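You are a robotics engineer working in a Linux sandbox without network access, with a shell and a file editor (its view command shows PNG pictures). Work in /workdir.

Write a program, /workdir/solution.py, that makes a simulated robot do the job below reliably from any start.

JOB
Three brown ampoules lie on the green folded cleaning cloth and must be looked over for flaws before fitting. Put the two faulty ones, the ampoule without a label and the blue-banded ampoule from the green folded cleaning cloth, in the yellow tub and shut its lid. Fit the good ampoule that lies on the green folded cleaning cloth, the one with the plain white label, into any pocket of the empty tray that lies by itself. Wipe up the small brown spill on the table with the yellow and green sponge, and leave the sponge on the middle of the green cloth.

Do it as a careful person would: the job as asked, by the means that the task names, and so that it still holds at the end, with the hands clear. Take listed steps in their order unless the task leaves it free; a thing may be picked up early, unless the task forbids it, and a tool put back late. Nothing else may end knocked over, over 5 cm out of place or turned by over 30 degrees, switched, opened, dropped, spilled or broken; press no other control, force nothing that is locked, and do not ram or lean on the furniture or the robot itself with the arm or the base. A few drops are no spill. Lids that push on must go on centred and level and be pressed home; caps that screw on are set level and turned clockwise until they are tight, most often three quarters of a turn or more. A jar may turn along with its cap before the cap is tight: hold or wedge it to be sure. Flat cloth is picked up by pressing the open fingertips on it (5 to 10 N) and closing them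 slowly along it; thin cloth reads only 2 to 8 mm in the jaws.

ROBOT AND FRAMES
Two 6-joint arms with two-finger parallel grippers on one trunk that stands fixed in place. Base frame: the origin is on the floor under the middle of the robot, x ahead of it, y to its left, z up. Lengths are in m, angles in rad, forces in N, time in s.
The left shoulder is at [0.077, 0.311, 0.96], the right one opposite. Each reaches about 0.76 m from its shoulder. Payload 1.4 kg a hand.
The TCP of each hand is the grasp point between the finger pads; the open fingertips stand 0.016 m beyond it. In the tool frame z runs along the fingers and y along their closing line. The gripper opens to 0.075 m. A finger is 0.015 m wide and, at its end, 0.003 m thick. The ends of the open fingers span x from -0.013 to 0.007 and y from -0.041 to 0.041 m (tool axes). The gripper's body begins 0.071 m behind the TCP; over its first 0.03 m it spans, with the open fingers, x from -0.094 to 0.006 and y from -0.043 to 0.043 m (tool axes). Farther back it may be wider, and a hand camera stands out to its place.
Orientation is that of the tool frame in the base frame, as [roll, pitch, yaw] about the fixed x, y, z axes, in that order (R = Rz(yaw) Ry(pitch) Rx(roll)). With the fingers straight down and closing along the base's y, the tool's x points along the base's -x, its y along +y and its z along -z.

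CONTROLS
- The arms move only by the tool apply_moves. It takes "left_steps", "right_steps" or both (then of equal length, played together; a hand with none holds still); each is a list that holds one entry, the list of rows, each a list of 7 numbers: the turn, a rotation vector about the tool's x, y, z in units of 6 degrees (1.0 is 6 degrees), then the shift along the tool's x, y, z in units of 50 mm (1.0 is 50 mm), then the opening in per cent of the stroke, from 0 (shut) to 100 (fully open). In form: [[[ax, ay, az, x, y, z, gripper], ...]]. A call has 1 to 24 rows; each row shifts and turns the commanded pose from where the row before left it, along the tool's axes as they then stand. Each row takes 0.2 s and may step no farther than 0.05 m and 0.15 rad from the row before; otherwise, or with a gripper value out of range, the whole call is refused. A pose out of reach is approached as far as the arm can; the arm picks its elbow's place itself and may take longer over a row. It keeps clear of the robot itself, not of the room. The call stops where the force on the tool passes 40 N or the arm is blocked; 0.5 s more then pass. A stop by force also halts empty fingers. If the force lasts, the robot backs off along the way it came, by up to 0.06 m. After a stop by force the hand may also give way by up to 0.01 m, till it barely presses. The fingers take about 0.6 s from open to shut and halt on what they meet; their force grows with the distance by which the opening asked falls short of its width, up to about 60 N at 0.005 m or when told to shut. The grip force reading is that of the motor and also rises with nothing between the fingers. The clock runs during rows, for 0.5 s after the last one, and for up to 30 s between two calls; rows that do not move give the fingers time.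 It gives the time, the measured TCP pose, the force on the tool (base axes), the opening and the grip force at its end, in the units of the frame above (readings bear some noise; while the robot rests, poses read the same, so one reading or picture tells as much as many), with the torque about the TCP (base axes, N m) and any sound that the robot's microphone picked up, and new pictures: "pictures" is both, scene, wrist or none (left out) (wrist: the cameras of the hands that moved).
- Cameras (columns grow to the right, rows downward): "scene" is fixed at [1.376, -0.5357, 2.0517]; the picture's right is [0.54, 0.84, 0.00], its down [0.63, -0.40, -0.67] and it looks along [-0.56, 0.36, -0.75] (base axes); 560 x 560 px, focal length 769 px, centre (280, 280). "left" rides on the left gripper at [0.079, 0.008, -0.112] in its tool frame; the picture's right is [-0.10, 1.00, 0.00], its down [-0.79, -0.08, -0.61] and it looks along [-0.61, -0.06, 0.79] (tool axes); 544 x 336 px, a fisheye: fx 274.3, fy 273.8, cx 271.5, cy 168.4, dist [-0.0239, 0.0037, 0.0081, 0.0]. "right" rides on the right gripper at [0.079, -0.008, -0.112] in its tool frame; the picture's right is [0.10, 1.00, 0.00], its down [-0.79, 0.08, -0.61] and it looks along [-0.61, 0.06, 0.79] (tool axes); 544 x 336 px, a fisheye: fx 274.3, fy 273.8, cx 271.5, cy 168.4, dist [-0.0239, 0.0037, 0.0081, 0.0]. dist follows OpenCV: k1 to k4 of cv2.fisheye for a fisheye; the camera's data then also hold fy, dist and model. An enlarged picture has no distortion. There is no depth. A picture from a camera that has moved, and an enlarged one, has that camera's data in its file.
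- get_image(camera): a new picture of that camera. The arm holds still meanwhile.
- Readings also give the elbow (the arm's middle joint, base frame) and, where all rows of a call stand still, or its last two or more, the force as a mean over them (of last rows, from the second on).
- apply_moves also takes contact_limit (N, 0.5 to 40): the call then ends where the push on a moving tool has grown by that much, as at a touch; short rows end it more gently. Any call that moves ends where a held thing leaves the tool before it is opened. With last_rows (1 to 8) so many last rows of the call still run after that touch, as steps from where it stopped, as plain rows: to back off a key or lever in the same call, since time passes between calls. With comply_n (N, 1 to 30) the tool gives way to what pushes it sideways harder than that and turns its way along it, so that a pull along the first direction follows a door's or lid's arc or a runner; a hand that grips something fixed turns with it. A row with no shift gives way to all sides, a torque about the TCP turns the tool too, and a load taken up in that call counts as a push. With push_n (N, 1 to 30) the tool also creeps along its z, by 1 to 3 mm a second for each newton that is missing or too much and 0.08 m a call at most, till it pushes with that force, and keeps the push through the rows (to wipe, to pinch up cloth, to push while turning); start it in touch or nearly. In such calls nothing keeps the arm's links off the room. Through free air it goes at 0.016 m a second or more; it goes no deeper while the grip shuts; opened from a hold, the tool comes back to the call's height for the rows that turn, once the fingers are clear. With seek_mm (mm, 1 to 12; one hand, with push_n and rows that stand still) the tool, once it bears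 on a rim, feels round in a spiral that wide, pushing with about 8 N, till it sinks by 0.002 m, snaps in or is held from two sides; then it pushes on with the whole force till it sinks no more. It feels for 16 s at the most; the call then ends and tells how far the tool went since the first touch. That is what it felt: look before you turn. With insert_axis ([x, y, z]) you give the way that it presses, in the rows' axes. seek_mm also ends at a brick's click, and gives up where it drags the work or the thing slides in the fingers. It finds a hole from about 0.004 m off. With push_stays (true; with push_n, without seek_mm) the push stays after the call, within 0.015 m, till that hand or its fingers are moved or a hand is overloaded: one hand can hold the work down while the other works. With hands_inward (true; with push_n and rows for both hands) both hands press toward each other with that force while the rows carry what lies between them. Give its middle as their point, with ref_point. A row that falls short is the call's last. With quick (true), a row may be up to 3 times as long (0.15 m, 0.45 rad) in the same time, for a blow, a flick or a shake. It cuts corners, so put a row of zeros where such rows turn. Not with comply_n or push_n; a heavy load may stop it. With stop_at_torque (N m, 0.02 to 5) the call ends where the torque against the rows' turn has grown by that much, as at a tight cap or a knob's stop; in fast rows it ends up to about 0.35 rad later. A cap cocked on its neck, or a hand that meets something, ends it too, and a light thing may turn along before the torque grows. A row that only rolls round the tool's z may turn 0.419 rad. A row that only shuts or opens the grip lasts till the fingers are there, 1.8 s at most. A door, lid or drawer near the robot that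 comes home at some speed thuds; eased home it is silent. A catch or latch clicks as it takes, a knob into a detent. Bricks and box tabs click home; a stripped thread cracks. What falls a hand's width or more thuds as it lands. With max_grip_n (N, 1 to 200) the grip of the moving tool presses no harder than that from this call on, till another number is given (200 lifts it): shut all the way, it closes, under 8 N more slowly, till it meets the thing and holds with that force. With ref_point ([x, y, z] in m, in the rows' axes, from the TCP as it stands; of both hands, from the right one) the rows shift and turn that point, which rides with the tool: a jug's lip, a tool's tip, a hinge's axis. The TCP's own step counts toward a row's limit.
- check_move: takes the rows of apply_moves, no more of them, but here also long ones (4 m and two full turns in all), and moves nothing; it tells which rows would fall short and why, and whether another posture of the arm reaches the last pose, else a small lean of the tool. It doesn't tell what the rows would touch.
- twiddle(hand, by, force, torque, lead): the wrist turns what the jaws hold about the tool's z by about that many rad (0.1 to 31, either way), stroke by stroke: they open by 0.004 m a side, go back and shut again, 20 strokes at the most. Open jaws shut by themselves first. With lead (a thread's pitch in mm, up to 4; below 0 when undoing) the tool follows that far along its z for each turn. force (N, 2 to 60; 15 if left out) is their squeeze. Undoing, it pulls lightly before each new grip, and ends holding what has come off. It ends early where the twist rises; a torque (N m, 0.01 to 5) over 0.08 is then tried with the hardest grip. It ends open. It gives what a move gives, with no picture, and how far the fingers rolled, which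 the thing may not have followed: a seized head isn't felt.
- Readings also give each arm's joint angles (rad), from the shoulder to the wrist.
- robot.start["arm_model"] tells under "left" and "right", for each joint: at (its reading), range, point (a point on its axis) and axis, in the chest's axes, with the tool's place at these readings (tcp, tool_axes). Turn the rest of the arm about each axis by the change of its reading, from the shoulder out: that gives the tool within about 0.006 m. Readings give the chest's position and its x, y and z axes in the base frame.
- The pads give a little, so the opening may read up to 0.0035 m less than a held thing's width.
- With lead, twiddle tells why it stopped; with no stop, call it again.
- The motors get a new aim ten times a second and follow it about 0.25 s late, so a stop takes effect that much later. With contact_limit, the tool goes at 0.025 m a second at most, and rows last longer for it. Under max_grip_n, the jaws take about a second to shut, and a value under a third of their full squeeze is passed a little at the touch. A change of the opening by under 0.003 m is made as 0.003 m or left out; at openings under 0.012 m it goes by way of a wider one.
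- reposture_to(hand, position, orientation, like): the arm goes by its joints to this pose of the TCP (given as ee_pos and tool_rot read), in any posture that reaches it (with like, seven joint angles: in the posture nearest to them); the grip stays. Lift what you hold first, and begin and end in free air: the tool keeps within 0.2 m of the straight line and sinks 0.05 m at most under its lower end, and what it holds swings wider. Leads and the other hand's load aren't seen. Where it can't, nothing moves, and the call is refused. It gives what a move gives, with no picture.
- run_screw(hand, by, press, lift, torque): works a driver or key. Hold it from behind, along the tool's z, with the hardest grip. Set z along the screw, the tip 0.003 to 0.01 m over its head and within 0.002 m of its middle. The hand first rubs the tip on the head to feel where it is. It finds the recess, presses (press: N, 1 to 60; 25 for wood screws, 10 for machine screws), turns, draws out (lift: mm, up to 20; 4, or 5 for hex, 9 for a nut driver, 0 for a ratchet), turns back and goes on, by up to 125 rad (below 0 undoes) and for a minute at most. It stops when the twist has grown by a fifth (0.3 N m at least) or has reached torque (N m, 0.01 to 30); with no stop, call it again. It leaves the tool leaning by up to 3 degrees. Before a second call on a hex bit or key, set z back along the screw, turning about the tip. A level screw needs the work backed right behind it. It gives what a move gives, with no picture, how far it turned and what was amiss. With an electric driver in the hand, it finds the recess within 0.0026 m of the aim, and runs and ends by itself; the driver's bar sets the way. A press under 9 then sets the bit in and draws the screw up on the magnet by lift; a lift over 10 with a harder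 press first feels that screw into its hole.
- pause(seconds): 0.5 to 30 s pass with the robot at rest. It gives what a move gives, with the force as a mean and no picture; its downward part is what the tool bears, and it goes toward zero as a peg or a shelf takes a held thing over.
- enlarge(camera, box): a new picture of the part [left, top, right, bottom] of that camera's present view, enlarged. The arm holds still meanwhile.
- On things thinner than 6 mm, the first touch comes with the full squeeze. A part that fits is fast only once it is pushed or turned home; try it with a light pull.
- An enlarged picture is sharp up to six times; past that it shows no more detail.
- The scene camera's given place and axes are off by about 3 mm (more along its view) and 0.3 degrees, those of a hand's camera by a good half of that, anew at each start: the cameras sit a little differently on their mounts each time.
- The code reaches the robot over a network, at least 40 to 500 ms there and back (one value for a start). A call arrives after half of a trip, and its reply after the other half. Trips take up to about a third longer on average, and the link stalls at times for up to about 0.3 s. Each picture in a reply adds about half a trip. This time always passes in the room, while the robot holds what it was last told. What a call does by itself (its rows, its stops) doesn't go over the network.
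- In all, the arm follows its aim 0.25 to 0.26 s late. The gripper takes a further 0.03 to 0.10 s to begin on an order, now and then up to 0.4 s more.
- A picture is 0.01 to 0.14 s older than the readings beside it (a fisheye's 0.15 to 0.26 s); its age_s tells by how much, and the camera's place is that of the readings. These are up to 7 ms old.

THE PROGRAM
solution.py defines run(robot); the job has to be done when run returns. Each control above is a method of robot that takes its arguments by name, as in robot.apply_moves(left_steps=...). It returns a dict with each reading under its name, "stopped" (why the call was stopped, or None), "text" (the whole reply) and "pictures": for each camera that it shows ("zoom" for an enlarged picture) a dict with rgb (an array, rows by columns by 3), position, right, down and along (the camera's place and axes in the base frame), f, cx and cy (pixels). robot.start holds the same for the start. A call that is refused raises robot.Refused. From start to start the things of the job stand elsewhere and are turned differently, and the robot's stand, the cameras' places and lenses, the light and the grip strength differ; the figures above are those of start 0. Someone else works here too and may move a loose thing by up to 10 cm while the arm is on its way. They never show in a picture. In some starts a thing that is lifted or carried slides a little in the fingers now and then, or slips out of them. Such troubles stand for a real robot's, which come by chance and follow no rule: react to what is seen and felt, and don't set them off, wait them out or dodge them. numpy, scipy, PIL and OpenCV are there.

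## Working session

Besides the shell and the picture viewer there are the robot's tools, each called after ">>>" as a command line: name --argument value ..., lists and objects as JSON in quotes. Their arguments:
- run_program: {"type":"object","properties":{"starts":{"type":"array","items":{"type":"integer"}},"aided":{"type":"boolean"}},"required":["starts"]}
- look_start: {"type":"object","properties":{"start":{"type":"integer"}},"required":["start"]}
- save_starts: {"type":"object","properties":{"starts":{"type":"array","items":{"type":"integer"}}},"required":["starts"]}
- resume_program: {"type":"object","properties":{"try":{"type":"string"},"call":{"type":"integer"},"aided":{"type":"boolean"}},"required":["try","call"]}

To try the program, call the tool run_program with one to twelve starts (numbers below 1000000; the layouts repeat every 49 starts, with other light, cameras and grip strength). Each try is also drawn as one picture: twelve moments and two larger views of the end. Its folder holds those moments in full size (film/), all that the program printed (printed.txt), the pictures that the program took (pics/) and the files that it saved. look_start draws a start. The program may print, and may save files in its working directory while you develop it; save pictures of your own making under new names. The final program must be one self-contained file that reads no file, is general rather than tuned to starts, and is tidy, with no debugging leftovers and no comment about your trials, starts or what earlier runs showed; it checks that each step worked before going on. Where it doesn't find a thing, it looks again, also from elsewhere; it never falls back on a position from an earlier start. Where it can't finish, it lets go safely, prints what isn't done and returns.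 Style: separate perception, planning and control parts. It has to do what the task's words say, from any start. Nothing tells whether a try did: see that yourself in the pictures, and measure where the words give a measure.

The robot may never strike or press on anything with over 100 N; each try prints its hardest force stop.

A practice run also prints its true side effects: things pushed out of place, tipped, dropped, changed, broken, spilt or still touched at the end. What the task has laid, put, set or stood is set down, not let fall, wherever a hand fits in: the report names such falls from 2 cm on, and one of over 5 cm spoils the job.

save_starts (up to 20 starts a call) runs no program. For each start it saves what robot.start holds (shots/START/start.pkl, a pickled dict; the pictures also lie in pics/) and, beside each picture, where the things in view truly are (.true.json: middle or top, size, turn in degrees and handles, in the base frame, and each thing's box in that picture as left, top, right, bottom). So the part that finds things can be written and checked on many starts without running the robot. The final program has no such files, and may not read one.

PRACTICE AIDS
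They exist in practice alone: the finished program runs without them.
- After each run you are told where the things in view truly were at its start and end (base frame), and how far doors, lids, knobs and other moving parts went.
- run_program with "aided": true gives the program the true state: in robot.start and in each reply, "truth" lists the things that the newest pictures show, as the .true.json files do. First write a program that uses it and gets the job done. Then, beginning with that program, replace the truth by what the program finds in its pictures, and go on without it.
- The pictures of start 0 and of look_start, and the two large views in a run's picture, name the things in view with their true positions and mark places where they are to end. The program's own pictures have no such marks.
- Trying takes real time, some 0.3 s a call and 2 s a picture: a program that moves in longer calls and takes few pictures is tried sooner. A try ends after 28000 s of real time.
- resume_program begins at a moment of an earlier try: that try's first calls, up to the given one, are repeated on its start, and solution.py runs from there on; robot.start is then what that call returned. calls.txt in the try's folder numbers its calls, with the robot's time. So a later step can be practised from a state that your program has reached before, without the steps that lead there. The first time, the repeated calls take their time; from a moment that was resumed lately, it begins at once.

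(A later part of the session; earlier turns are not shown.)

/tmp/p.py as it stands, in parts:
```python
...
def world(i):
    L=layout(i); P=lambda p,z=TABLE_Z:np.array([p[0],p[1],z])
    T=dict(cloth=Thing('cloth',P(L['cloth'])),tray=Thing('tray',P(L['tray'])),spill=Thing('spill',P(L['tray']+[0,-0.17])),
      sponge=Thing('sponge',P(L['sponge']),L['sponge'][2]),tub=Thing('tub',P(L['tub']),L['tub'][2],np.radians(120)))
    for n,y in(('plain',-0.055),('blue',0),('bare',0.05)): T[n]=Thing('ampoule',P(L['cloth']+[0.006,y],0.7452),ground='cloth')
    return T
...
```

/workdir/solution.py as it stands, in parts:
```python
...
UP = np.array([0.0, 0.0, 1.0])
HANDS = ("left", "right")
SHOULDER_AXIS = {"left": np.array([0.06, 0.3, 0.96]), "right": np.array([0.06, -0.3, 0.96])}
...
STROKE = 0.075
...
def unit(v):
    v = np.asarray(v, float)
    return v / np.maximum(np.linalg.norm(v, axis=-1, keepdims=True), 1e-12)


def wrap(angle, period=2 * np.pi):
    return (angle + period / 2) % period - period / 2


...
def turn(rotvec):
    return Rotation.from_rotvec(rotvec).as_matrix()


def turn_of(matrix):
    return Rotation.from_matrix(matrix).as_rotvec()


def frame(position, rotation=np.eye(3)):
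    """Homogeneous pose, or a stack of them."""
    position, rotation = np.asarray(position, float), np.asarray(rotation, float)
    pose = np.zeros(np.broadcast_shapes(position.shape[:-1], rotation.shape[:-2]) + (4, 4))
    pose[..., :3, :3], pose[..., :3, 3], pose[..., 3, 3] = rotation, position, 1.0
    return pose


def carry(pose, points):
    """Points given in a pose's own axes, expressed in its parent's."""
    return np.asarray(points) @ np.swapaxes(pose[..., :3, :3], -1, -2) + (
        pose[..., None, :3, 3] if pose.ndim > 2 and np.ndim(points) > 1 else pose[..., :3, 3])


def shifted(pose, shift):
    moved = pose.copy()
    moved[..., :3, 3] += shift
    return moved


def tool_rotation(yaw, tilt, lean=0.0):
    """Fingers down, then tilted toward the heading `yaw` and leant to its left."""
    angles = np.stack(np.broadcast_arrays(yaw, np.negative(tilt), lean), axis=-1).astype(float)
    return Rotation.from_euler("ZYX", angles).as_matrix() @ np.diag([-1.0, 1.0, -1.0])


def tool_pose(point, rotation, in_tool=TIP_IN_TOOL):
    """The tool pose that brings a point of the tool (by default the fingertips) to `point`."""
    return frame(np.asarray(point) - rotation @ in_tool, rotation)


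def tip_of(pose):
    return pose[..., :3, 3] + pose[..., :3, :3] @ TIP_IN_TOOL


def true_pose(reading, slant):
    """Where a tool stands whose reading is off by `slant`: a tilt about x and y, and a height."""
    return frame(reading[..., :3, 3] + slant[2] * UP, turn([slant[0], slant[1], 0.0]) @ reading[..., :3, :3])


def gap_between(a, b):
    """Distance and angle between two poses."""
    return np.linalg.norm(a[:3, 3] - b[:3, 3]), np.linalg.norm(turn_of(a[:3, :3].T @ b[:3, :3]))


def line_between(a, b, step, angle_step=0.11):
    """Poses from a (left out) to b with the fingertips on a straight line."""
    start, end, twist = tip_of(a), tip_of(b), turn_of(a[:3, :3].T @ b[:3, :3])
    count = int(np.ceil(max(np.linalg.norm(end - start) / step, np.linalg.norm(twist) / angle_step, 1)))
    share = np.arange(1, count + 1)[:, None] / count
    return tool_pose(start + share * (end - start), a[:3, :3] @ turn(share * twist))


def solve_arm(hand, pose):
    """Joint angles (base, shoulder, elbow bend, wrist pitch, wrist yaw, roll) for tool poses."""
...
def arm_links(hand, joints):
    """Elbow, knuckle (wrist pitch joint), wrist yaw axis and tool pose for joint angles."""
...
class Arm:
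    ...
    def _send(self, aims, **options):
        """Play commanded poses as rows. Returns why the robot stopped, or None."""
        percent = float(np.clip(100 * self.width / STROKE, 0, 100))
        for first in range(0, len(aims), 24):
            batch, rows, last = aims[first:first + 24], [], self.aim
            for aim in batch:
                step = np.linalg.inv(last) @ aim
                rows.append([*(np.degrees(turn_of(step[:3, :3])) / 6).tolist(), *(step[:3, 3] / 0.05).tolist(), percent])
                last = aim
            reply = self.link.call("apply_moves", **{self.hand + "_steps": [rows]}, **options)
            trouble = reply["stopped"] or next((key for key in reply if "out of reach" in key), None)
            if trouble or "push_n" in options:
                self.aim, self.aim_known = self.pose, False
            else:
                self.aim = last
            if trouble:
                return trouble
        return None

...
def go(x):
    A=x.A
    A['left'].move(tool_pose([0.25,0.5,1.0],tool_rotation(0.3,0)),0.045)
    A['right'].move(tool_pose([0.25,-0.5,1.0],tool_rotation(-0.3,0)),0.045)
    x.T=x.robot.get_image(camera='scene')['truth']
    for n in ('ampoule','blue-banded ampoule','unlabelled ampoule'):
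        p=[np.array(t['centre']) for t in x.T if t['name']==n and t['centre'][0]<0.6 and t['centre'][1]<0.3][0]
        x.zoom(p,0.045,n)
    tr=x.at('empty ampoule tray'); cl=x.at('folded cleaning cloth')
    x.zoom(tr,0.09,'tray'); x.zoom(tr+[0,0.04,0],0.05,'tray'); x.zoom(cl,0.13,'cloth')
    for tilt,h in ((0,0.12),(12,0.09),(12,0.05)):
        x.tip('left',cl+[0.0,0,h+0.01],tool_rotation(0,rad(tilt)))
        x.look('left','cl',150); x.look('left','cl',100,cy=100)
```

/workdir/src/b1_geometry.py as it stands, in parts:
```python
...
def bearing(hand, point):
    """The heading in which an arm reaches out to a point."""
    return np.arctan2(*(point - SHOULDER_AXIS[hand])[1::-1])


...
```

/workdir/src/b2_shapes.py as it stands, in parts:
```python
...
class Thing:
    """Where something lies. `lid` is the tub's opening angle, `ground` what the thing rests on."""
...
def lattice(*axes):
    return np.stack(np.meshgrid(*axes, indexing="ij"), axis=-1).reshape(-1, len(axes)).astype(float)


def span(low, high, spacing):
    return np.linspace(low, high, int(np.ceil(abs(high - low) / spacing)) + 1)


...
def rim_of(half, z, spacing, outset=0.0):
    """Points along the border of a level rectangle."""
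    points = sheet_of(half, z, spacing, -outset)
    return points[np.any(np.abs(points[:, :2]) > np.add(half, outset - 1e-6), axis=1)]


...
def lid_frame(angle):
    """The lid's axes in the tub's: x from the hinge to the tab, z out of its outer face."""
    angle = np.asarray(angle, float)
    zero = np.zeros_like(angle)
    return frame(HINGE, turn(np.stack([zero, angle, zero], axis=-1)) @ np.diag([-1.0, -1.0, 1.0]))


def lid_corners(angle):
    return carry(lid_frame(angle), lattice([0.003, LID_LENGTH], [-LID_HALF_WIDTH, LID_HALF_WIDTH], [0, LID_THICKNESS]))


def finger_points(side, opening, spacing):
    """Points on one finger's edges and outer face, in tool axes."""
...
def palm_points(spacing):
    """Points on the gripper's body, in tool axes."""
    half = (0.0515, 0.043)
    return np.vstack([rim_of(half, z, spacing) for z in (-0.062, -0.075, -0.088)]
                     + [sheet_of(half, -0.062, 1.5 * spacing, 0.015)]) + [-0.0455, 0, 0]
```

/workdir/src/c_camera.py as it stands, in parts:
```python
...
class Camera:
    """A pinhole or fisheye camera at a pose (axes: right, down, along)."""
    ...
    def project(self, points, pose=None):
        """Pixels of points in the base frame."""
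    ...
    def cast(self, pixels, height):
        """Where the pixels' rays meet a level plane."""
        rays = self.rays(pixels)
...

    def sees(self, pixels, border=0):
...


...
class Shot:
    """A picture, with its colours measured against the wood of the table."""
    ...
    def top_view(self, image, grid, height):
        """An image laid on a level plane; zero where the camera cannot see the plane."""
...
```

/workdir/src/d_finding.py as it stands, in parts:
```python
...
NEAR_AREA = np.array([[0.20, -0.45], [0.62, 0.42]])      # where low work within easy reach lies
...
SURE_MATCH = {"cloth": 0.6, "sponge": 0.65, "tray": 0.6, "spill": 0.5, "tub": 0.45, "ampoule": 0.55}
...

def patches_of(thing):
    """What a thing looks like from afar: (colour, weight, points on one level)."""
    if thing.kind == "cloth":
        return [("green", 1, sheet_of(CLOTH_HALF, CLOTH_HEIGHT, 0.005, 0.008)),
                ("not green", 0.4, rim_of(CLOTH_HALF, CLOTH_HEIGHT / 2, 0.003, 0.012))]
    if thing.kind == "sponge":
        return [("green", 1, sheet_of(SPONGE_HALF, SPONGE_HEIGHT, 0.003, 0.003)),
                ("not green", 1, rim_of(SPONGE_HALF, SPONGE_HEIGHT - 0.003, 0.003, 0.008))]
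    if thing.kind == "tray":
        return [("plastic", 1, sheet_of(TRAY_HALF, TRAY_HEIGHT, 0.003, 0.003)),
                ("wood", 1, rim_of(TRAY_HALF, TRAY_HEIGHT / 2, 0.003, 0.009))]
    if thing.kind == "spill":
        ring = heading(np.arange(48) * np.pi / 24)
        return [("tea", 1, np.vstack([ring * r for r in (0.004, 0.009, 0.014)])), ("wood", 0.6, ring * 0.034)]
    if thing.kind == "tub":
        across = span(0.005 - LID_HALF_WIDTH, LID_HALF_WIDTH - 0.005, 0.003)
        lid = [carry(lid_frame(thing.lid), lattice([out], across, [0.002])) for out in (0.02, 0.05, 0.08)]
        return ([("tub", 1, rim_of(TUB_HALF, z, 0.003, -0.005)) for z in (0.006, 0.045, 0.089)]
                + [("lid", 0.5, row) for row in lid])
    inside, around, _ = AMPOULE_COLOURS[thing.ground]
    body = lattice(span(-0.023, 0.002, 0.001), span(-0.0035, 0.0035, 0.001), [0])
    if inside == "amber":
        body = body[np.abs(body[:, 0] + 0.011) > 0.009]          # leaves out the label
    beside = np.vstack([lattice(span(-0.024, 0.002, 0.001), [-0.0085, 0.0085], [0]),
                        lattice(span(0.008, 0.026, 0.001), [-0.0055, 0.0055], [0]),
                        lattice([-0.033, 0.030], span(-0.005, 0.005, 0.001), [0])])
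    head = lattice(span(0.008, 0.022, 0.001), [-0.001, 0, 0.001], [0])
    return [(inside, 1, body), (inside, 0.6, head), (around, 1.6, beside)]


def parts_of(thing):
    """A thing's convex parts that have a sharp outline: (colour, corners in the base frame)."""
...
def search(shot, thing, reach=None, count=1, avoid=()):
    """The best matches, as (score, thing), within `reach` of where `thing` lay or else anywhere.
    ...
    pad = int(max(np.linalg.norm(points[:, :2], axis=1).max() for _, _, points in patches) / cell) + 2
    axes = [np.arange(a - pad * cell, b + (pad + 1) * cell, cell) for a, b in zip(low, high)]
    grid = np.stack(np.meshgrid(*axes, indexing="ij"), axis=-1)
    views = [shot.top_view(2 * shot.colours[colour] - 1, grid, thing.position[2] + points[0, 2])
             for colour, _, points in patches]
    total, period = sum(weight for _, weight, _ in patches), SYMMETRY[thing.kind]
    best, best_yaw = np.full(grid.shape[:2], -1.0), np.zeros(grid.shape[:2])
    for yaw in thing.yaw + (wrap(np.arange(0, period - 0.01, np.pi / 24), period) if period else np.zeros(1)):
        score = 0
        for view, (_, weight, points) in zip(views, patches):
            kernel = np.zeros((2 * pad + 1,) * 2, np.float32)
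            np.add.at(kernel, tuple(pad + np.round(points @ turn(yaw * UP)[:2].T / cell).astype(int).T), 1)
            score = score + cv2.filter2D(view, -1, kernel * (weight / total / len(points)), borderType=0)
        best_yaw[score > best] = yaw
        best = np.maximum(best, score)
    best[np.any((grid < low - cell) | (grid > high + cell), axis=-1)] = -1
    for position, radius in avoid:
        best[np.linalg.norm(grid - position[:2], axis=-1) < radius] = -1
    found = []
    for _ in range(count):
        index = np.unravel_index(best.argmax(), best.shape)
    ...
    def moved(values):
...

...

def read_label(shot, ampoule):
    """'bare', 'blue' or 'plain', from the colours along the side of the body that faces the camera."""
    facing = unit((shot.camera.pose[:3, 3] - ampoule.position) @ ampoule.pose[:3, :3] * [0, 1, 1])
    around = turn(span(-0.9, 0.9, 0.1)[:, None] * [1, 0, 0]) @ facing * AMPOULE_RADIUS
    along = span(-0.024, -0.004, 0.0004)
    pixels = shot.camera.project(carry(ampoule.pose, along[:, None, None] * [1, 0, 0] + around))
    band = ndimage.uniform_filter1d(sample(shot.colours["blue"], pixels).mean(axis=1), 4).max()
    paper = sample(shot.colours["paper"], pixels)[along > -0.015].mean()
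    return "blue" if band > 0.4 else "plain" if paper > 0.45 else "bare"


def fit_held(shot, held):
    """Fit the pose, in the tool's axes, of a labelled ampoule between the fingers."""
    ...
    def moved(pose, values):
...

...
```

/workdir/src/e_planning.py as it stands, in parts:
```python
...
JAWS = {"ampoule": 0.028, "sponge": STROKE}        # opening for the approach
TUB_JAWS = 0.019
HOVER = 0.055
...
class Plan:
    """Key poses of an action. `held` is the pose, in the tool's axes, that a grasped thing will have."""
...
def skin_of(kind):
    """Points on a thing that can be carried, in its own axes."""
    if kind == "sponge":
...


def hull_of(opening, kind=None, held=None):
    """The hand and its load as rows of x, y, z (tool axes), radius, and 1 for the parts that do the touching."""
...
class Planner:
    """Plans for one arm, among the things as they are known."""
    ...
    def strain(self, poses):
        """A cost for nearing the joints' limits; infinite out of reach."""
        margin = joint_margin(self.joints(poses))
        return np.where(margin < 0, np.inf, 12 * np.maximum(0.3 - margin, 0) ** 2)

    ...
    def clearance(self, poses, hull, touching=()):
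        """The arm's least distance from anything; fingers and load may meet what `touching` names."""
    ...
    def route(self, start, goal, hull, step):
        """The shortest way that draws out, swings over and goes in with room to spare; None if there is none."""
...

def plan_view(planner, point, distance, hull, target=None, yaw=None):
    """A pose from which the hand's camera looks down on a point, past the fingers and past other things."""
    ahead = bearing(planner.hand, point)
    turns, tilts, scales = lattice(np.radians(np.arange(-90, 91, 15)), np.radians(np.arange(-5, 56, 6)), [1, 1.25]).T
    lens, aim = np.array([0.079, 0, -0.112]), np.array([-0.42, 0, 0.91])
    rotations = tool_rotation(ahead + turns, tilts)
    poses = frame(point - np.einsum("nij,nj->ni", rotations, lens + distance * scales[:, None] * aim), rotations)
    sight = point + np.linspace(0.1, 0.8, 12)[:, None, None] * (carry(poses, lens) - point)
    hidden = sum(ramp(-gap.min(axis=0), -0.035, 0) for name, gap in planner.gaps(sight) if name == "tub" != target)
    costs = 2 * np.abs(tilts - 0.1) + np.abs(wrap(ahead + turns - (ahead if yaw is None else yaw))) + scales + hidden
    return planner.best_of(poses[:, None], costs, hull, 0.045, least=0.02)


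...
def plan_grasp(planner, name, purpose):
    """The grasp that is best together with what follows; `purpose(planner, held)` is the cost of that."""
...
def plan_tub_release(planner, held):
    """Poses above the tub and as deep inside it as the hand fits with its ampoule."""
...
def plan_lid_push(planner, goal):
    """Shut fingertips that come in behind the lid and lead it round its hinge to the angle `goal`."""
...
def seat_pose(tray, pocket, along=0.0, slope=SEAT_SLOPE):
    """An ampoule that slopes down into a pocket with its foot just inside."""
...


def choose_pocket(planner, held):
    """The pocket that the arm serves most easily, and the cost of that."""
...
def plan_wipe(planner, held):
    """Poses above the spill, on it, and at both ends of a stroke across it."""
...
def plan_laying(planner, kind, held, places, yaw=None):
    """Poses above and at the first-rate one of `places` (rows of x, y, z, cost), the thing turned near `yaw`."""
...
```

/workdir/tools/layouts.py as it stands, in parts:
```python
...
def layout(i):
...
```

```bash
cd /workdir && python3 - <<'E'
s=open('src/d_finding.py').read()
s=s.replace('''def patches_of(thing):
    """What a thing looks like from afar: (colour, weight, points on one level)."""
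''','''def patches_of(thing, toward=np.zeros(3)):
    """What a thing looks like from afar, to a camera that lies `toward`: (colour, weight, points on one level)."""
    if thing.kind == "sponge" and thing.ground == "cloth":
        walls = rim_of(SPONGE_HALF, 0, 0.003, -0.001)
        facing = (np.round(walls[:, :2] / SPONGE_HALF * 0.52) @ toward[:2]) >= 0.15 * np.linalg.norm(toward)
        return [*(("not green", 1, walls[facing] + z * UP) for z in (0.004, 0.021)),
                ("green", 1, rim_of(SPONGE_HALF, SPONGE_HEIGHT, 0.003, -0.003)),
                ("green", 1, rim_of(SPONGE_HALF, 0, 0.003, 0.006))]
''')
s=s.replace('''    if thing.kind == "sponge":
        parts =''','''    if thing.kind == "sponge" and thing.ground != "cloth":
        parts =''')
s=s.replace('''        score = 0
        for view, (_, weight, points) in zip(views, patches):''','''        score, toward = 0, (shot.camera.pose[:3, 3] - thing.position) @ turn(yaw * UP)
        for view, (_, weight, points) in zip(views, patches_of(thing, toward)):''')
s=s.replace("kernel * (weight / total / len(points))","kernel * (weight / total / max(len(points), 1))")
s=s.replace('''def read_label(''','''def lid_angle(shot, tub):
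    """The opening at which the lid of a located tub covers the most white and the least else."""
    evidence = (2 * shot.colours["white"] - 1) * shot.clear
    face = (0.1 * shot.camera.focal[0] / np.linalg.norm(tub.position + 0.1 * UP - shot.camera.pose[:3, 3])) ** 2

    def score(angle):
        outline = shot.camera.project(carry(tub.pose, lid_corners(angle))).round().astype(np.int32)
        covered = cv2.fillConvexPoly(np.zeros_like(evidence), cv2.convexHull(outline), 1)
        return np.sum(evidence * covered) / face - 0.04 * abs(angle - tub.lid)

    return max(np.radians(np.arange(0, 126, 4)), key=score)


def read_label(''')
open('src/d_finding.py','w').write(s)
s=open('src/e_planning.py').read()
s=s.replace('''def plan_view(planner, point, distance, hull, target=None, yaw=None):
    """A pose from which the hand's camera looks down on a point, past the fingers and past other things."""''','''def plan_view(planner, point, distance, hull, target=None, yaw=None, aside=False):
    """A pose from which the hand's camera looks down on a point, past the fingers and past other things.

    With `aside` the point appears beside a bulky load.
    """''')
s=s.replace('''    turns, tilts, scales = lattice(np.radians(np.arange(-90, 91, 15)), np.radians(np.arange(-5, 56, 6)), [1, 1.25]).T
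    lens, aim = np.array([0.079, 0, -0.112]), np.array([-0.42, 0, 0.91])
''','''    turns, tilts, scales, sides = lattice(np.radians(np.arange(-90, 91, 15)), np.radians(np.arange(-5, 56, 6)),
                                          [1, 1.25], [-0.6, 0.6] if aside else [0]).T
    lens, aim = np.array([0.079, 0, -0.112]), unit(np.array([-0.42, 0, 0.91]) + sides[:, None] * [0, 1, 0])
''')
open('src/e_planning.py','w').write(s)
E
cat > src/d_world.py <<'E'


# =============================================================================
# Perception: what is known of the things
# =============================================================================

NAMES = ("cloth", "tub", "tray", "sponge", "spill")
LID_OPEN = np.radians(120)


class World:
    """The things by name, kept up to date from pictures. Ampoules go by their labels."""

    def __init__(self):
        self.things = {}

    def covers(self, name, point, margin=0.0):
        """Whether a point lies over the cloth, the tray or the tub."""
        half = {"cloth": CLOTH_HALF, "tray": TRAY_HALF, "tub": TUB_HALF}[name]
        return name in self.things and np.all(np.abs(carry(np.linalg.inv(self.things[name].pose), point))[:2] < np.add(half, margin))

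    def _match(self, shot, name, guess, reach):
        """The best match for a thing as (score, thing); the sponge may lie on the table or on the cloth."""
        cloth = self.things.get("cloth")
        if name != "sponge" or cloth is None:
            return search(shot, guess, reach)[0]
        on_table = replace(guess, position=np.append(guess.position[:2], TABLE_Z), ground="table")
        matches = search(shot, on_table, reach, avoid=[(cloth.position, 0.1)])
        if reach and self.covers("cloth", guess.position, 0.06):
            on_cloth = replace(guess, position=cloth.position + CLOTH_HEIGHT * UP, ground="cloth")
            matches += search(shot, on_cloth, 0.07)
        return max(matches, key=lambda match: match[0])

    def sight(self, shot, guesses, reach, lid_moved=False):
        """Find and fit things near their guesses. Returns those that the picture confirms; sets the shot's slant."""
        matches = {name: self._match(shot, name, guess, reach) for name, guess in guesses.items()}
        if lid_moved and "tub" in matches:
            tub = matches["tub"][1]
            matches["tub"] = self._match(shot, "tub", replace(tub, lid=lid_angle(shot, tub)), reach)
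        matches = {name: match for name, match in matches.items() if match[0] > SURE_MATCH[match[1].kind]}
        found = {name: thing for name, (_, thing) in matches.items() if not parts_of(thing)}
        sharp = [name for name in matches if name not in found]
        if sharp:
            fitted, qualities, slant = refine(shot, [matches[name][1] for name in sharp])
            good = {name: thing for name, thing, quality in zip(sharp, fitted, qualities)
                    if quality > 0.35 and quality + matches[name][0] > 1.15}
            if good and shot.wrist is not None:
                before = shot.camera.project([thing.position for thing in found.values()] or np.zeros((0, 3)))
                shot.take_slant(slant)
                found = {name: replace(thing, position=shot.camera.cast(pixel, thing.position[2]))
                         for (name, thing), pixel in zip(found.items(), before)}
            found.update(good)
        if "tray" in found:                 # the pockets' wide ends face the robot
            found["tray"] = replace(found["tray"], yaw=wrap(found["tray"].yaw, np.pi))
        return found

    def survey(self, shot, names):
        """Search a whole picture for things. Returns the names that are still missing."""
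        missing = []
        for name in names:
            guess = self.things.get(name) or Thing(name, TABLE_Z * UP, lid=LID_OPEN)
            found = self.sight(shot, {name: guess}, None)
            self.things.update(found)
            missing += [name] * (not found)
        return missing

    def observe(self, shot, target=None, lid_moved=False):
        """Bring the things near a hand's camera up to date. Returns the names that were seen."""
        camera = shot.camera
        guesses = {name: thing for name, thing in self.things.items() if name in NAMES and (name == target or (
            np.linalg.norm(thing.position - camera.pose[:3, 3]) < 0.4 and camera.sees(camera.project(thing.position), 20)))}
        found = self.sight(shot, guesses, 0.12, lid_moved)
        self.things.update(found)
        return set(found)

    def notice_moves(self, shot):
        """Take over from the fixed camera what has clearly been moved."""
        for name in NAMES[:-1]:
            if name in self.things:
                thing = self.sight(shot, {name: self.things[name]}, 0.14).get(name)
                if thing and np.linalg.norm(thing.position - self.things[name].position) > 0.035:
                    self.things[name] = thing

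    def observe_ampoules(self, shot, near, reach, wanted):
        """Find the ampoules around a place and read their labels. Returns whether `wanted` is among them."""
        levels = [("cloth", CLOTH_HEIGHT, None), ("table", 0.0, None), ("plastic", TRAY_HEIGHT - 0.004, "tray")]
        if self.things["tub"].lid < 0.2:
            levels.append(("plastic", TUB_HEIGHT + LID_THICKNESS, "tub"))
        for ground, height, support in levels:
            guess = Thing("ampoule", np.append(near[:2], TABLE_Z + height + AMPOULE_RADIUS), ground=ground)
            matches = [thing for score, thing in search(shot, guess, reach, 3)
                       if score > SURE_MATCH["ampoule"] and (support is None or self.covers(support, thing.position, 0.005))]
            if matches:
                fitted, qualities, slant = refine(shot, matches)
                shot.take_slant(slant)
                seen = {read_label(shot, thing): thing for thing, quality in zip(fitted[::-1], qualities[::-1]) if quality > 0.3}
                self.things.update(seen if ground == "cloth" else {label: seen[label] for label in seen if label == wanted})
                if wanted in seen:
                    return True
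        return False

    def free_places(self, shot, radius, name):
        """Places on bare wood, as rows of x, y, z, with `radius` of room around them."""
        cell = 0.005
        grid = np.stack(np.meshgrid(*(np.arange(a, b, cell) for a, b in NEAR_AREA.T), indexing="ij"), axis=-1)
        bare = shot.top_view(shot.colours["wood"], grid, TABLE_Z) > 0.4
        room = cell * ndimage.distance_transform_edt(np.pad(ndimage.binary_closing(bare), 1))[1:-1, 1:-1]
        places = grid[::3, ::3][room[::3, ::3] > radius]
        if "spill" in self.things and name != "spill":
            places = places[np.linalg.norm(places - self.things["spill"].position[:2], axis=1) > radius + 0.03]
        return np.column_stack([places, np.full(len(places), TABLE_Z)])


def spill_left(shot, spill):
    """The area of the spill that a picture still shows, its middle, and whether its place is in plain view."""
    cell = 0.0015
    grid = spill.position[:2] + np.stack(np.meshgrid(*[np.arange(-0.06, 0.06, cell)] * 2, indexing="ij"), axis=-1)
    stain = ndimage.binary_opening(shot.top_view(shot.colours["tea"], grid, TABLE_Z) > 0.5, iterations=2)
    plain = (shot.top_view(shot.colours["wood"], grid, TABLE_Z) > 0.3) | stain
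    in_view = plain[np.linalg.norm(grid - spill.position[:2], axis=-1) < 0.035].mean() > 0.9
    middle = np.append(grid[stain].mean(axis=0), TABLE_Z) if stain.any() else spill.position
    return stain.sum() * cell ** 2, middle, in_view
E
cat > src/f_control.py <<'E'


# =============================================================================
# Control: moving the arms and taking pictures
# =============================================================================

JOINT_FRICTION = np.array([0.003, 0.013, 0.010, 0.006, 0.005, 0.005])      # rad of command lost to friction


class Trouble(Exception):
    """A step did not go as planned."""


class Slipped(Trouble):
    """The load has left the fingers."""


class Link:
    """The connection to the robot, with its newest reading and the sounds heard since they were last asked for."""

    def __init__(self, robot):
        self.robot, self.reading, self.sounds = robot, dict(robot.start), ""

    def call(self, name, **arguments):
        try:
            reply = getattr(self.robot, name)(**arguments)
        except self.robot.Refused as refusal:
            raise Trouble(f"the robot refused a call ({refusal})") from refusal
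        if "left_ee_pos" in reply:
            self.reading = reply
        self.sounds += " ".join(line for line in reply["text"].splitlines() if "heard" in line)
        return reply

    def heard(self, sound):
        sounds, self.sounds = self.sounds, ""
        return sound in sounds

    def scene(self):
        return Shot(self.call("get_image", camera="scene")["pictures"]["scene"])


class Arm:
    """One arm. It takes and gives true poses; `slant` tells how far its readings were last seen to be off."""

    def __init__(self, link, hand):
        self.link, self.hand, self.slant = link, hand, np.zeros(3)
        self.aim, self.aim_known = self.reading, True       # the robot's commanded pose, tracked row by row
        self.width = self.opening                           # the commanded opening
        self.load = None                                    # (name, kind, pose in the tool's axes)
        self.fisheye = Camera(link.reading["pictures"][hand])
        self.mount = np.linalg.inv(self.reading) @ self.fisheye.pose

    @property
    def reading(self):
        values = self.link.reading
        return frame(values[self.hand + "_ee_pos"], Rotation.from_euler("xyz", values[self.hand + "_tool_rot"]).as_matrix())

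    @property
    def pose(self):
        return true_pose(self.reading, self.slant)

    @property
    def opening(self):
        return self.link.reading[self.hand + "_opening"]

    @property
    def hull(self):
        return hull_of(max(self.opening, 0.0), *(self.load[1:] if self.load else ()))

    def holds(self, kind):
        low, high = {"ampoule": (0.006, 0.0135), "sponge": (0.012, 0.068)}[kind]
        return low < self.opening < high

    def _send(self, aims, **options):
        """Play commanded poses as rows. Returns whether all of them were within reach."""
        percent = float(np.clip(100 * self.width / STROKE, 0, 100))
        for first in range(0, len(aims), 24):
            chain = np.array([self.aim, *aims[first:first + 24]])
            steps = np.linalg.inv(chain[:-1]) @ chain[1:]
            rows = np.column_stack([np.degrees(turn_of(steps[:, :3, :3])) / 6, steps[:, :3, 3] / 0.05, [percent] * len(steps)])
            reply = self.link.call("apply_moves", **{self.hand + "_steps": [rows.tolist()]}, **options)
            short = any("out of reach" in key for key in reply)
            self.aim = self.reading if reply["stopped"] or short else chain[-1]
            self.aim_known &= not (reply["stopped"] or short)
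            if self.load and ("left the tool" in (reply["stopped"] or "") or not self.holds(self.load[1])):
                raise Slipped(f"the {self.load[1]} slipped from the fingers")
            if reply["stopped"]:
                raise Trouble(f"the {self.hand} arm was stopped ({reply['stopped']})")
            if short:
                return False
        return True

    def follow(self, poses):
        """Lead the tool through poses, aiming each joint beyond them by what friction will take."""
        start = now = solve_arm(self.hand, self.reading)
        slack = solve_arm(self.hand, self.aim) - now
        limit = np.clip(np.abs(slack), JOINT_FRICTION, 1.8 * JOINT_FRICTION)
        low, high = np.where(slack < 0, -limit, -JOINT_FRICTION), np.where(slack > 0, limit, JOINT_FRICTION)
        aims = [self.aim]
        for joints in solve_arm(self.hand, true_pose(np.asarray(poses), -self.slant)):
            slack, now = np.clip(slack + 8 * (joints - now), low, high), joints
            aims.extend(line_between(aims[-1], arm_links(self.hand, joints + slack)[3], 0.04, 0.14))
        known = self.aim_known
        reached = self._send(aims[1:])
        if reached and not known and np.abs(now - start).max() > 0.1:
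            self.aim, self.aim_known = arm_links(self.hand, solve_arm(self.hand, self.reading) + slack)[3], True
        return reached

    def move(self, goal, step=0.015):
        return self.follow(line_between(self.pose, goal, step))

    def settle(self, goal, tolerance=0.0015, tries=3):
        """Move straight to a pose and correct until the fingertips read within the tolerance."""
        for _ in range(tries):
            if np.linalg.norm(tip_of(self.pose) - tip_of(goal)) < tolerance and gap_between(self.pose, goal)[1] < 0.03:
                break
            self.move(goal, 0.01)

    def lower(self, start, depth, lag=0.004, step=0.003, until=lambda: False):
        """Feel down from a pose until the tool trails by `lag`. Returns whether it met something."""
        for drop in span(step, depth, step):
            goal = shifted(start, -drop * UP)
            self.follow([goal])
            if until() or (tip_of(self.pose) - tip_of(goal))[2] > lag:
                return True
        return False

    def grip(self, width, force=None):
        """Set the jaws, waiting until they are there."""
        self.width = width
        self._send([self.aim], **({} if force is None else {"max_grip_n": force}))

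    def release(self, width):
        self.load = None
        self.grip(width)

    def look(self, point=None, radius=None, masked=True):
        """A picture from the hand's camera: the whole of it, or enlarged to show `radius` around a point."""
        self.link.call("pause", seconds=0.5)
        if point is None:
            picture = self.link.call("get_image", camera=self.hand)["pictures"][self.hand]
        else:
            lens, size = self.pose @ self.mount, self.fisheye.size
            half = min(self.fisheye.focal[0] * np.arctan(radius / np.linalg.norm(point - lens[:3, 3])), size[1] / 2 - 1)
            centre = np.clip(self.fisheye.project(point, lens), half, size - half - 1)
            box = [int(edge) for edge in (*(centre - half), *(centre + half))]
            picture = self.link.call("enlarge", camera=self.hand, box=box)["pictures"]["zoom"]
        own = [finger_points(side, self.opening, 0.02) for side in (1, -1)] + [palm_points(0.02)]
        if self.load:
            own.append(carry(self.load[2], 1.1 * skin_of(self.load[1])))
        shot = Shot(picture, self.reading, [carry(self.reading, points) for points in own] if masked else ())
        shot.take_slant(self.slant)
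        return shot
E
cat > src/g_job.py <<'E'


# =============================================================================
# The job: getting about, finding, picking and laying
# =============================================================================

GRIP_FORCE = 15
PARKING = {"left": [0.26, 0.47, 0.99], "right": [0.26, -0.47, 0.99]}
SURVEY_POINTS = [("right", [0.47, -0.24]), ("left", [0.45, 0.1]), ("right", [0.45, -0.05]), ("right", [0.58, -0.36]),
                 ("left", [0.58, 0.0]), ("left", [0.45, 0.28])]


class Worker:
    """The skills that the steps of the job share."""

    def __init__(self, robot):
        self.link, self.world = Link(robot), World()
        self.arms = {hand: Arm(self.link, hand) for hand in HANDS}
        self.things = self.world.things

    def planner(self, arm):
        return Planner(arm.hand, arm.slant, self.things)

    def best_arm(self, plan_with):
        """The arm with the cheapest plan, and that plan."""
        return min(((arm, plan_with(self.planner(arm))) for arm in self.arms.values()), key=lambda pair: pair[1].cost)

    def nearest_arm(self, point):
        return min(self.arms.values(), key=lambda arm: np.linalg.norm(point - SHOULDER_AXIS[arm.hand]))

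    def go(self, arm, goal):
        distance, angle = gap_between(arm.pose, goal)
        if distance > 0.003 or angle > 0.03:
            path = self.planner(arm).route(arm.pose, goal, arm.hull, 0.02 if arm.load else 0.03)
            if path is None or not arm.follow(path) and gap_between(arm.pose, goal)[0] > 0.015:
                raise Trouble(f"the {arm.hand} arm found no clear way")

    def park(self, arm):
        goal = tool_pose(PARKING[arm.hand], tool_rotation(bearing(arm.hand, PARKING[arm.hand]), 0.0))
        if gap_between(arm.pose, goal)[0] > 0.05:
            self.go(arm, goal)

    def travel(self, arm, goal):
        """Go to a pose by a clear way, with the other arm out of the work area."""
        self.park(next(other for other in self.arms.values() if other is not arm))
        self.go(arm, goal)

    def view(self, arm, point, distance, target=None, yaw=None):
        """Bring a hand's camera to bear on a point. Returns whether it could."""
        bulky = bool(arm.load) and arm.load[1] == "sponge"
        plan = plan_view(self.planner(arm), point, distance, arm.hull, target, yaw, bulky)
        if plan:
            self.travel(arm, plan.poses[0])
        return bool(plan)

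    def glance(self, arm, target=None, lid_moved=False):
        """Look from where the hand is. Returns whether the target was seen."""
        shot = arm.look()
        seen = self.world.observe(shot, target, lid_moved)
        arm.slant = shot.slant
        return target in seen

    def survey(self, names):
        """Search the whole work area, with the fixed camera and then with the hands. Returns what is missing."""
        missing = self.world.survey(self.link.scene(), names)
        for hand, place in SURVEY_POINTS:
            arm = self.arms[hand]
            if missing and self.view(arm, np.append(place, TABLE_Z), 0.4):
                missing = self.world.survey(arm.look(), missing)
        return missing

    def inspect(self, arm, name, lid_moved=False):
        """Look at a thing from close by; if it is not there, from other sides and then everywhere."""
        height, distance = {"tub": (0.09, 0.3), "cloth": (0.02, 0.3)}.get(name, (0.0, 0.25))
        for attempt, (scale, swing) in enumerate(((1, 0), (1.25, 0.7), (1.25, -0.7), (1, 0), (1.25, 0.7))):
            if name not in self.things or attempt == 3:
                if self.survey([name]):
                    break
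            elif attempt:
                self.world.notice_moves(self.link.scene())
            point = self.things[name].position + height * UP
            if self.view(arm, point, scale * distance, name, bearing(arm.hand, point) + swing):
                if self.glance(arm, name, lid_moved):
                    return
        raise Trouble(f"the {name} was not found")

    def spot(self, arm, label, near, reach):
        """Look from where the hand is for the ampoules around a place. Returns whether this one was seen."""
        shot = arm.look(near, reach + 0.03)
        seen = self.world.observe_ampoules(shot, near, reach, label)
        arm.slant = shot.slant
        return seen

    def find_ampoule(self, label):
        """Look an ampoule over where it should be, then from other sides and farther round."""
        last = self.things.pop(label, self.things["cloth"]).position
        around = [last + [0.1 * x, 0.1 * y, 0] for x, y in ((0, -1), (0, 1), (-0.8, 0), (1, 0))]
        looks = [(last, 0.23, 0), (last, 0.32, 0.7), (None, 0.26, 0), (last, 0.32, -0.7), *((p, 0.3, 0) for p in around)]
        for point, distance, swing in looks:
            if point is None:
                self.inspect(self.nearest_arm(self.things["cloth"].position), "cloth")
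                point = self.things["cloth"].position
            arm, point = self.nearest_arm(point), np.append(point[:2], TABLE_Z + CLOTH_HEIGHT)
            if self.view(arm, point, distance, yaw=bearing(arm.hand, point) + swing):
                self.glance(arm)
                if self.spot(arm, label, point, 0.42 * distance):
                    return True
        return False

    def locate(self, name):
        if name in NAMES:
            self.inspect(self.nearest_arm(self.things.get(name, self.things["tub"]).position), name)
        elif not self.find_ampoule(name):
            raise Trouble("the ampoule was not found")

    def pick(self, arm, name, purpose):
        """Hover over a thing, look at it again, grip it and lift it."""
        kind = self.things[name].kind
        self.park(next(other for other in self.arms.values() if other is not arm))
        arm.grip(JAWS[kind])
        for looks in range(4):
            plan = plan_grasp(self.planner(arm), name, purpose)
            if not plan:
                raise Trouble(f"no grasp on the {kind} is within reach")
            distance, angle = gap_between(arm.pose, plan.poses[0])
            if looks and distance < 0.02 and angle < 0.25:
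                break
            self.travel(arm, plan.poses[0])
            if not (self.glance(arm, name) if kind == "sponge" else self.spot(arm, name, self.things[name].position, 0.04)):
                raise Trouble(f"the {kind} is no longer where it was")
        else:
            raise Trouble(f"the {kind} keeps moving")
        grasp = plan.poses[-1]
        arm.move(shifted(grasp, (0.02 if kind == "ampoule" else 0.035) * UP))
        if kind == "ampoule":
            arm.settle(shifted(grasp, 0.012 * UP), 0.002)
            arm.lower(shifted(grasp, 0.012 * UP), 0.033)
        else:
            arm.settle(shifted(grasp, 0.03 * UP), 0.002)
            arm.move(grasp, 0.008)
        arm.grip(0.0, GRIP_FORCE)
        if not arm.holds(kind):
            arm.grip(JAWS[kind])
            arm.move(plan.poses[0])
            raise Trouble(f"the grip missed the {kind}")
        arm.load = (name, kind, plan.held)
        del self.things[name]
        arm.move(shifted(grasp, 0.025 * UP), 0.008)

    def lay(self, arm, plan):
        """Set the load down until it bears, let go and draw back."""
        name, kind, held = arm.load
        self.travel(arm, plan.poses[0])
        arm.settle(shifted(plan.poses[-1], 0.01 * UP), 0.003)
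        arm.lower(shifted(plan.poses[-1], 0.01 * UP), 0.033)
        self.leave(arm, arm.pose @ held)
        arm.release(JAWS[kind])
        arm.move(shifted(arm.pose, HOVER * UP), 0.01)

    def leave(self, arm, pose):
        """Note where the load has been left or has fallen."""
        name, kind, _ = arm.load
        on_cloth = self.world.covers("cloth", pose[:3, 3])
        height = TABLE_Z + CLOTH_HEIGHT * on_cloth + AMPOULE_RADIUS * (kind == "ampoule")
        self.things[name] = Thing(kind, np.append(pose[:2, 3], height), np.arctan2(pose[1, 0], pose[0, 0]),
                                  ground="cloth" if on_cloth else "table")

    def lay_aside(self, arm):
        """Lay the load on a bare place that suits both arms, pointing away from the robot."""
        name, kind, held = arm.load
        places = self.world.free_places(self.link.scene(), 0.065 if kind == "sponge" else 0.042, name)
        reaches = np.linalg.norm(places[:, None, :2] - [axis[:2] for axis in SHOULDER_AXIS.values()], axis=-1)
        costs = 15 * np.maximum(reaches.max(axis=1), 0.48)
        plan = Plan()
        if len(places):
            plan = plan_laying(self.planner(arm), kind, held, np.column_stack([places, costs])[np.argsort(costs)[:60]], 0.0)
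        if not plan:
            raise Trouble(f"there is no free place for the {kind}")
        self.lay(arm, plan)

    def fetch(self, name, purpose, prepare=lambda arm: None):
        """Take a thing in the hand that suits `purpose`, by way of a handier place if no grasp does.

        `prepare(arm)` is called while that hand is still empty.
        """
        holder = next((arm for arm in self.arms.values() if arm.load), None)
        if holder and holder.load[0] == name and np.isfinite(purpose(self.planner(holder), holder.load[2])):
            return holder
        if holder:
            self.lay_aside(holder)
        for _ in range(3):
            self.locate(name)
            arm, plan = self.best_arm(lambda planner: plan_grasp(planner, name, purpose))
            if plan:
                prepare(arm)
                self.pick(arm, name, purpose)
                return arm
            arm, plan = self.best_arm(lambda planner: plan_grasp(planner, name, lambda *_: 0.0))
            self.pick(arm, name, lambda *_: 0.0)
            self.lay_aside(arm)
        raise Trouble("no arm can carry it there")

    def recover(self, trouble):
        """After trouble: note what has fallen and draw the hands back from whatever they are near."""
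        for arm in self.arms.values():
            if arm.load and isinstance(trouble, Slipped):
                self.leave(arm, arm.pose @ arm.load[2])
                arm.load = None
            if self.planner(arm).clearance(arm.pose, arm.hull) < 0.015:
                ways = np.array([shifted(arm.pose, 0.03 * way) for way in (UP, unit(UP - arm.pose[:3, 2]), -arm.pose[:3, 2])])
                arm.move(ways[np.argmax(self.planner(arm).clearance(ways, arm.hull))], 0.01)


# =============================================================================
# The job: its steps
# =============================================================================

class Job(Worker):
    ATTEMPTS = 5

    def __init__(self, robot):
        super().__init__(robot)
        self.tub_seen_by = None

    def take_stock(self):
        missing = self.world.survey(self.link.scene(), NAMES)
        for arm in self.arms.values():
            self.park(arm)
        missing = missing and self.survey(missing)
        if {"cloth", "tub", "tray"} & set(missing):
            raise Trouble("not found: " + ", ".join(missing))

    def inspect_tub(self, arm, lid_moved=False):
        self.inspect(arm, "tub", lid_moved)
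        self.tub_seen_by = arm

    def tub_is_below(self, arm):
        """From over the tub: whether it stands where it was seen. Its place is trued up to this posture."""
        shot, tub = arm.look(), self.things["tub"]
        (fitted,), (quality,), slant = refine(shot, [tub])
        if quality < 0.4 or np.linalg.norm(fitted.position - tub.position) > 0.025:
            return False
        self.things["tub"], arm.slant = replace(fitted, lid=tub.lid), slant
        return True

    def discard(self, label):
        """Lower a faulty ampoule into the tub as far as the hand fits, and let it go."""
        arm = self.fetch(label, lambda planner, held: plan_tub_release(planner, held).cost,
                         lambda arm: arm is self.tub_seen_by or self.inspect_tub(arm))
        for looks in range(4):
            before, plan = self.things["tub"], plan_tub_release(self.planner(arm), arm.load[2])
            if not plan:
                raise Trouble("the tub is out of reach")
            self.travel(arm, plan.poses[0])
            if self.tub_is_below(arm):
                break
            self.inspect_tub(arm)
            if looks and np.linalg.norm(self.things["tub"].position - before.position) < 0.01:
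                self.travel(arm, plan.poses[0])
                break
        else:
            raise Trouble("the tub keeps moving")
        poses = self.things["tub"].pose @ np.linalg.inv(before.pose) @ plan.poses
        arm.settle(poses[0], 0.003)
        try:
            arm.move(poses[-1], 0.008)
        except Slipped:
            if not self.world.covers("tub", (arm.pose @ arm.load[2])[:3, 3]):
                raise
        arm.release(TUB_JAWS)
        self.link.call("pause", seconds=0.5)
        arm.move(poses[0], 0.012)

    def shut_lid(self):
        """Lead the lid over with the shut fingertips, then press it down until its catch takes."""
        arm, clicked = self.tub_seen_by or self.nearest_arm(self.things["tub"].position), False
        for _ in range(7):
            goal = np.radians(60) if self.things["tub"].lid > np.radians(80) else 0.0
            if not clicked:
                arm, _ = self.best_arm(lambda planner: plan_lid_push(planner, goal))
            self.inspect_tub(arm, lid_moved=True)
            tub = self.things["tub"]
            if clicked and tub.lid < 0.1:
                self.things["tub"] = replace(tub, lid=0.0)
                return
            goal = np.radians(60) if tub.lid > np.radians(80) else 0.0
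            plan = plan_lid_push(self.planner(arm), goal)
            clicked = bool(plan) and self.push_lid(arm, plan, goal)
        raise Trouble("the lid did not shut")

    def push_lid(self, arm, plan, goal):
        """Carry out one push. Returns whether the lid has been pressed home."""
        arm.grip(0.0, GRIP_FORCE)
        self.travel(arm, plan.poses[0])
        arm.settle(plan.poses[0], 0.004)
        arm.move(plan.poses[1], 0.012)
        self.things["tub"] = replace(self.things["tub"], lid=goal)
        self.link.heard("click")
        if goal > 0:
            arm.follow(plan.poses[2:])
            outward = (self.things["tub"].pose @ lid_frame(goal))[:3, 2]
            arm.move(shifted(arm.pose, 0.015 * outward))
            arm.move(shifted(arm.pose, -0.02 * arm.pose[:3, 2]))
            return False
        above = shifted(plan.poses[-1], 0.012 * UP)
        arm.follow([*(pose for pose in plan.poses[2:] if pose[2, 3] > above[2, 3]), above])
        home = self.link.heard("click") or arm.lower(above, 0.036, 0.009, until=lambda: self.link.heard("click"))
        arm.move(shifted(arm.pose, 0.035 * UP))
        return home

    def seat_error(self, arm, pocket, along, rise):
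        """Look at tray and ampoule. Returns the tool's goal and the foot's error (along, across, up)."""
        name, kind, held = arm.load
        wide = arm.look(self.things["tray"].position, 0.12)
        found = self.world.sight(wide, {"tray": self.things["tray"]}, 0.03)
        if not found:
            raise Trouble("the tray is no longer where it was")
        self.things["tray"], arm.slant = found["tray"], wide.slant
        fitted, quality = fit_held(arm.look((arm.pose @ held)[:3, 3], 0.032, masked=False), held)
        if quality > 0.5:
            arm.load, held = (name, kind, fitted), fitted
        goal, foot = shifted(seat_pose(found["tray"], pocket, along), rise * UP), np.array([-0.021, 0, 0])
        error = (carry(arm.pose @ held, foot) - carry(goal, foot)) @ found["tray"].pose[:3, :3]
        return goal @ np.linalg.inv(held), error

    def line_up(self, arm, pocket, along, rise, tolerance, tries):
        """Correct by eye until the foot is within the tolerances. Returns whether it is."""
        for _ in range(tries):
            goal, error = self.seat_error(arm, pocket, along, rise)
            if np.all(np.abs(error) < tolerance) and gap_between(arm.pose, goal)[1] < 0.04:
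                return True
            arm.settle(goal, 0.0006)
        return False

    def fit_good_ampoule(self):
        """Put the foot into a pocket, draw it back to the pocket's end, and let the rest sink in."""
        arm = self.fetch("plain", lambda planner, held: choose_pocket(planner, held)[1],
                         lambda arm: self.inspect(arm, "tray"))
        pocket, _ = choose_pocket(self.planner(arm), arm.load[2])
        self.travel(arm, shifted(seat_pose(self.things["tray"], pocket), 0.025 * UP) @ np.linalg.inv(arm.load[2]))
        if not self.glance(arm, "tray"):
            self.inspect(arm, "tray")
            raise Trouble("the tray is no longer where it was")
        self.line_up(arm, pocket, 0.001, 0.014, 0.004, 2)
        self.line_up(arm, pocket, 0.001, 0.006, (0.0015, 0.0008, 0.0015), 5)
        arm.move(shifted(arm.pose, -0.006 * UP), 0.003)
        if not self.line_up(arm, pocket, -0.002, 0.0, (0.0015, 0.0013, 0.0015), 5):
            raise Trouble("the ampoule's foot did not find the pocket")
        tray = self.things["tray"]
        self.things["plain"] = Thing("ampoule", carry(tray.pose, [0, pocket, SEATED_HEIGHT]), tray.yaw, ground="plastic")
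        arm.release(0.017)
        arm.move(shifted(arm.pose, 0.035 * UP), 0.007)
        self.check_seat(arm, pocket)

    def check_seat(self, arm, pocket):
        point = self.things["plain"].position
        for swing in (0.0, -0.8):
            self.view(arm, point, 0.2, yaw=self.things["tray"].yaw + swing)
            self.glance(arm, "tray")
            arm.look(point, 0.04)

    def sponge_cost(self, planner, held):
        wipe = plan_wipe(planner, held).cost if "spill" in self.things else 0.0
        return wipe + self.plan_sponge_rest(planner, held).cost

    def plan_sponge_rest(self, planner, held):
        return plan_laying(planner, "sponge", held, [[*self.things["cloth"].position + CLOTH_HEIGHT * UP, 0.0]])

    def wipe(self):
        """Rub the sponge to and fro over the spill until none of it is seen."""
        if not any(arm.load for arm in self.arms.values()):
            self.locate("spill")
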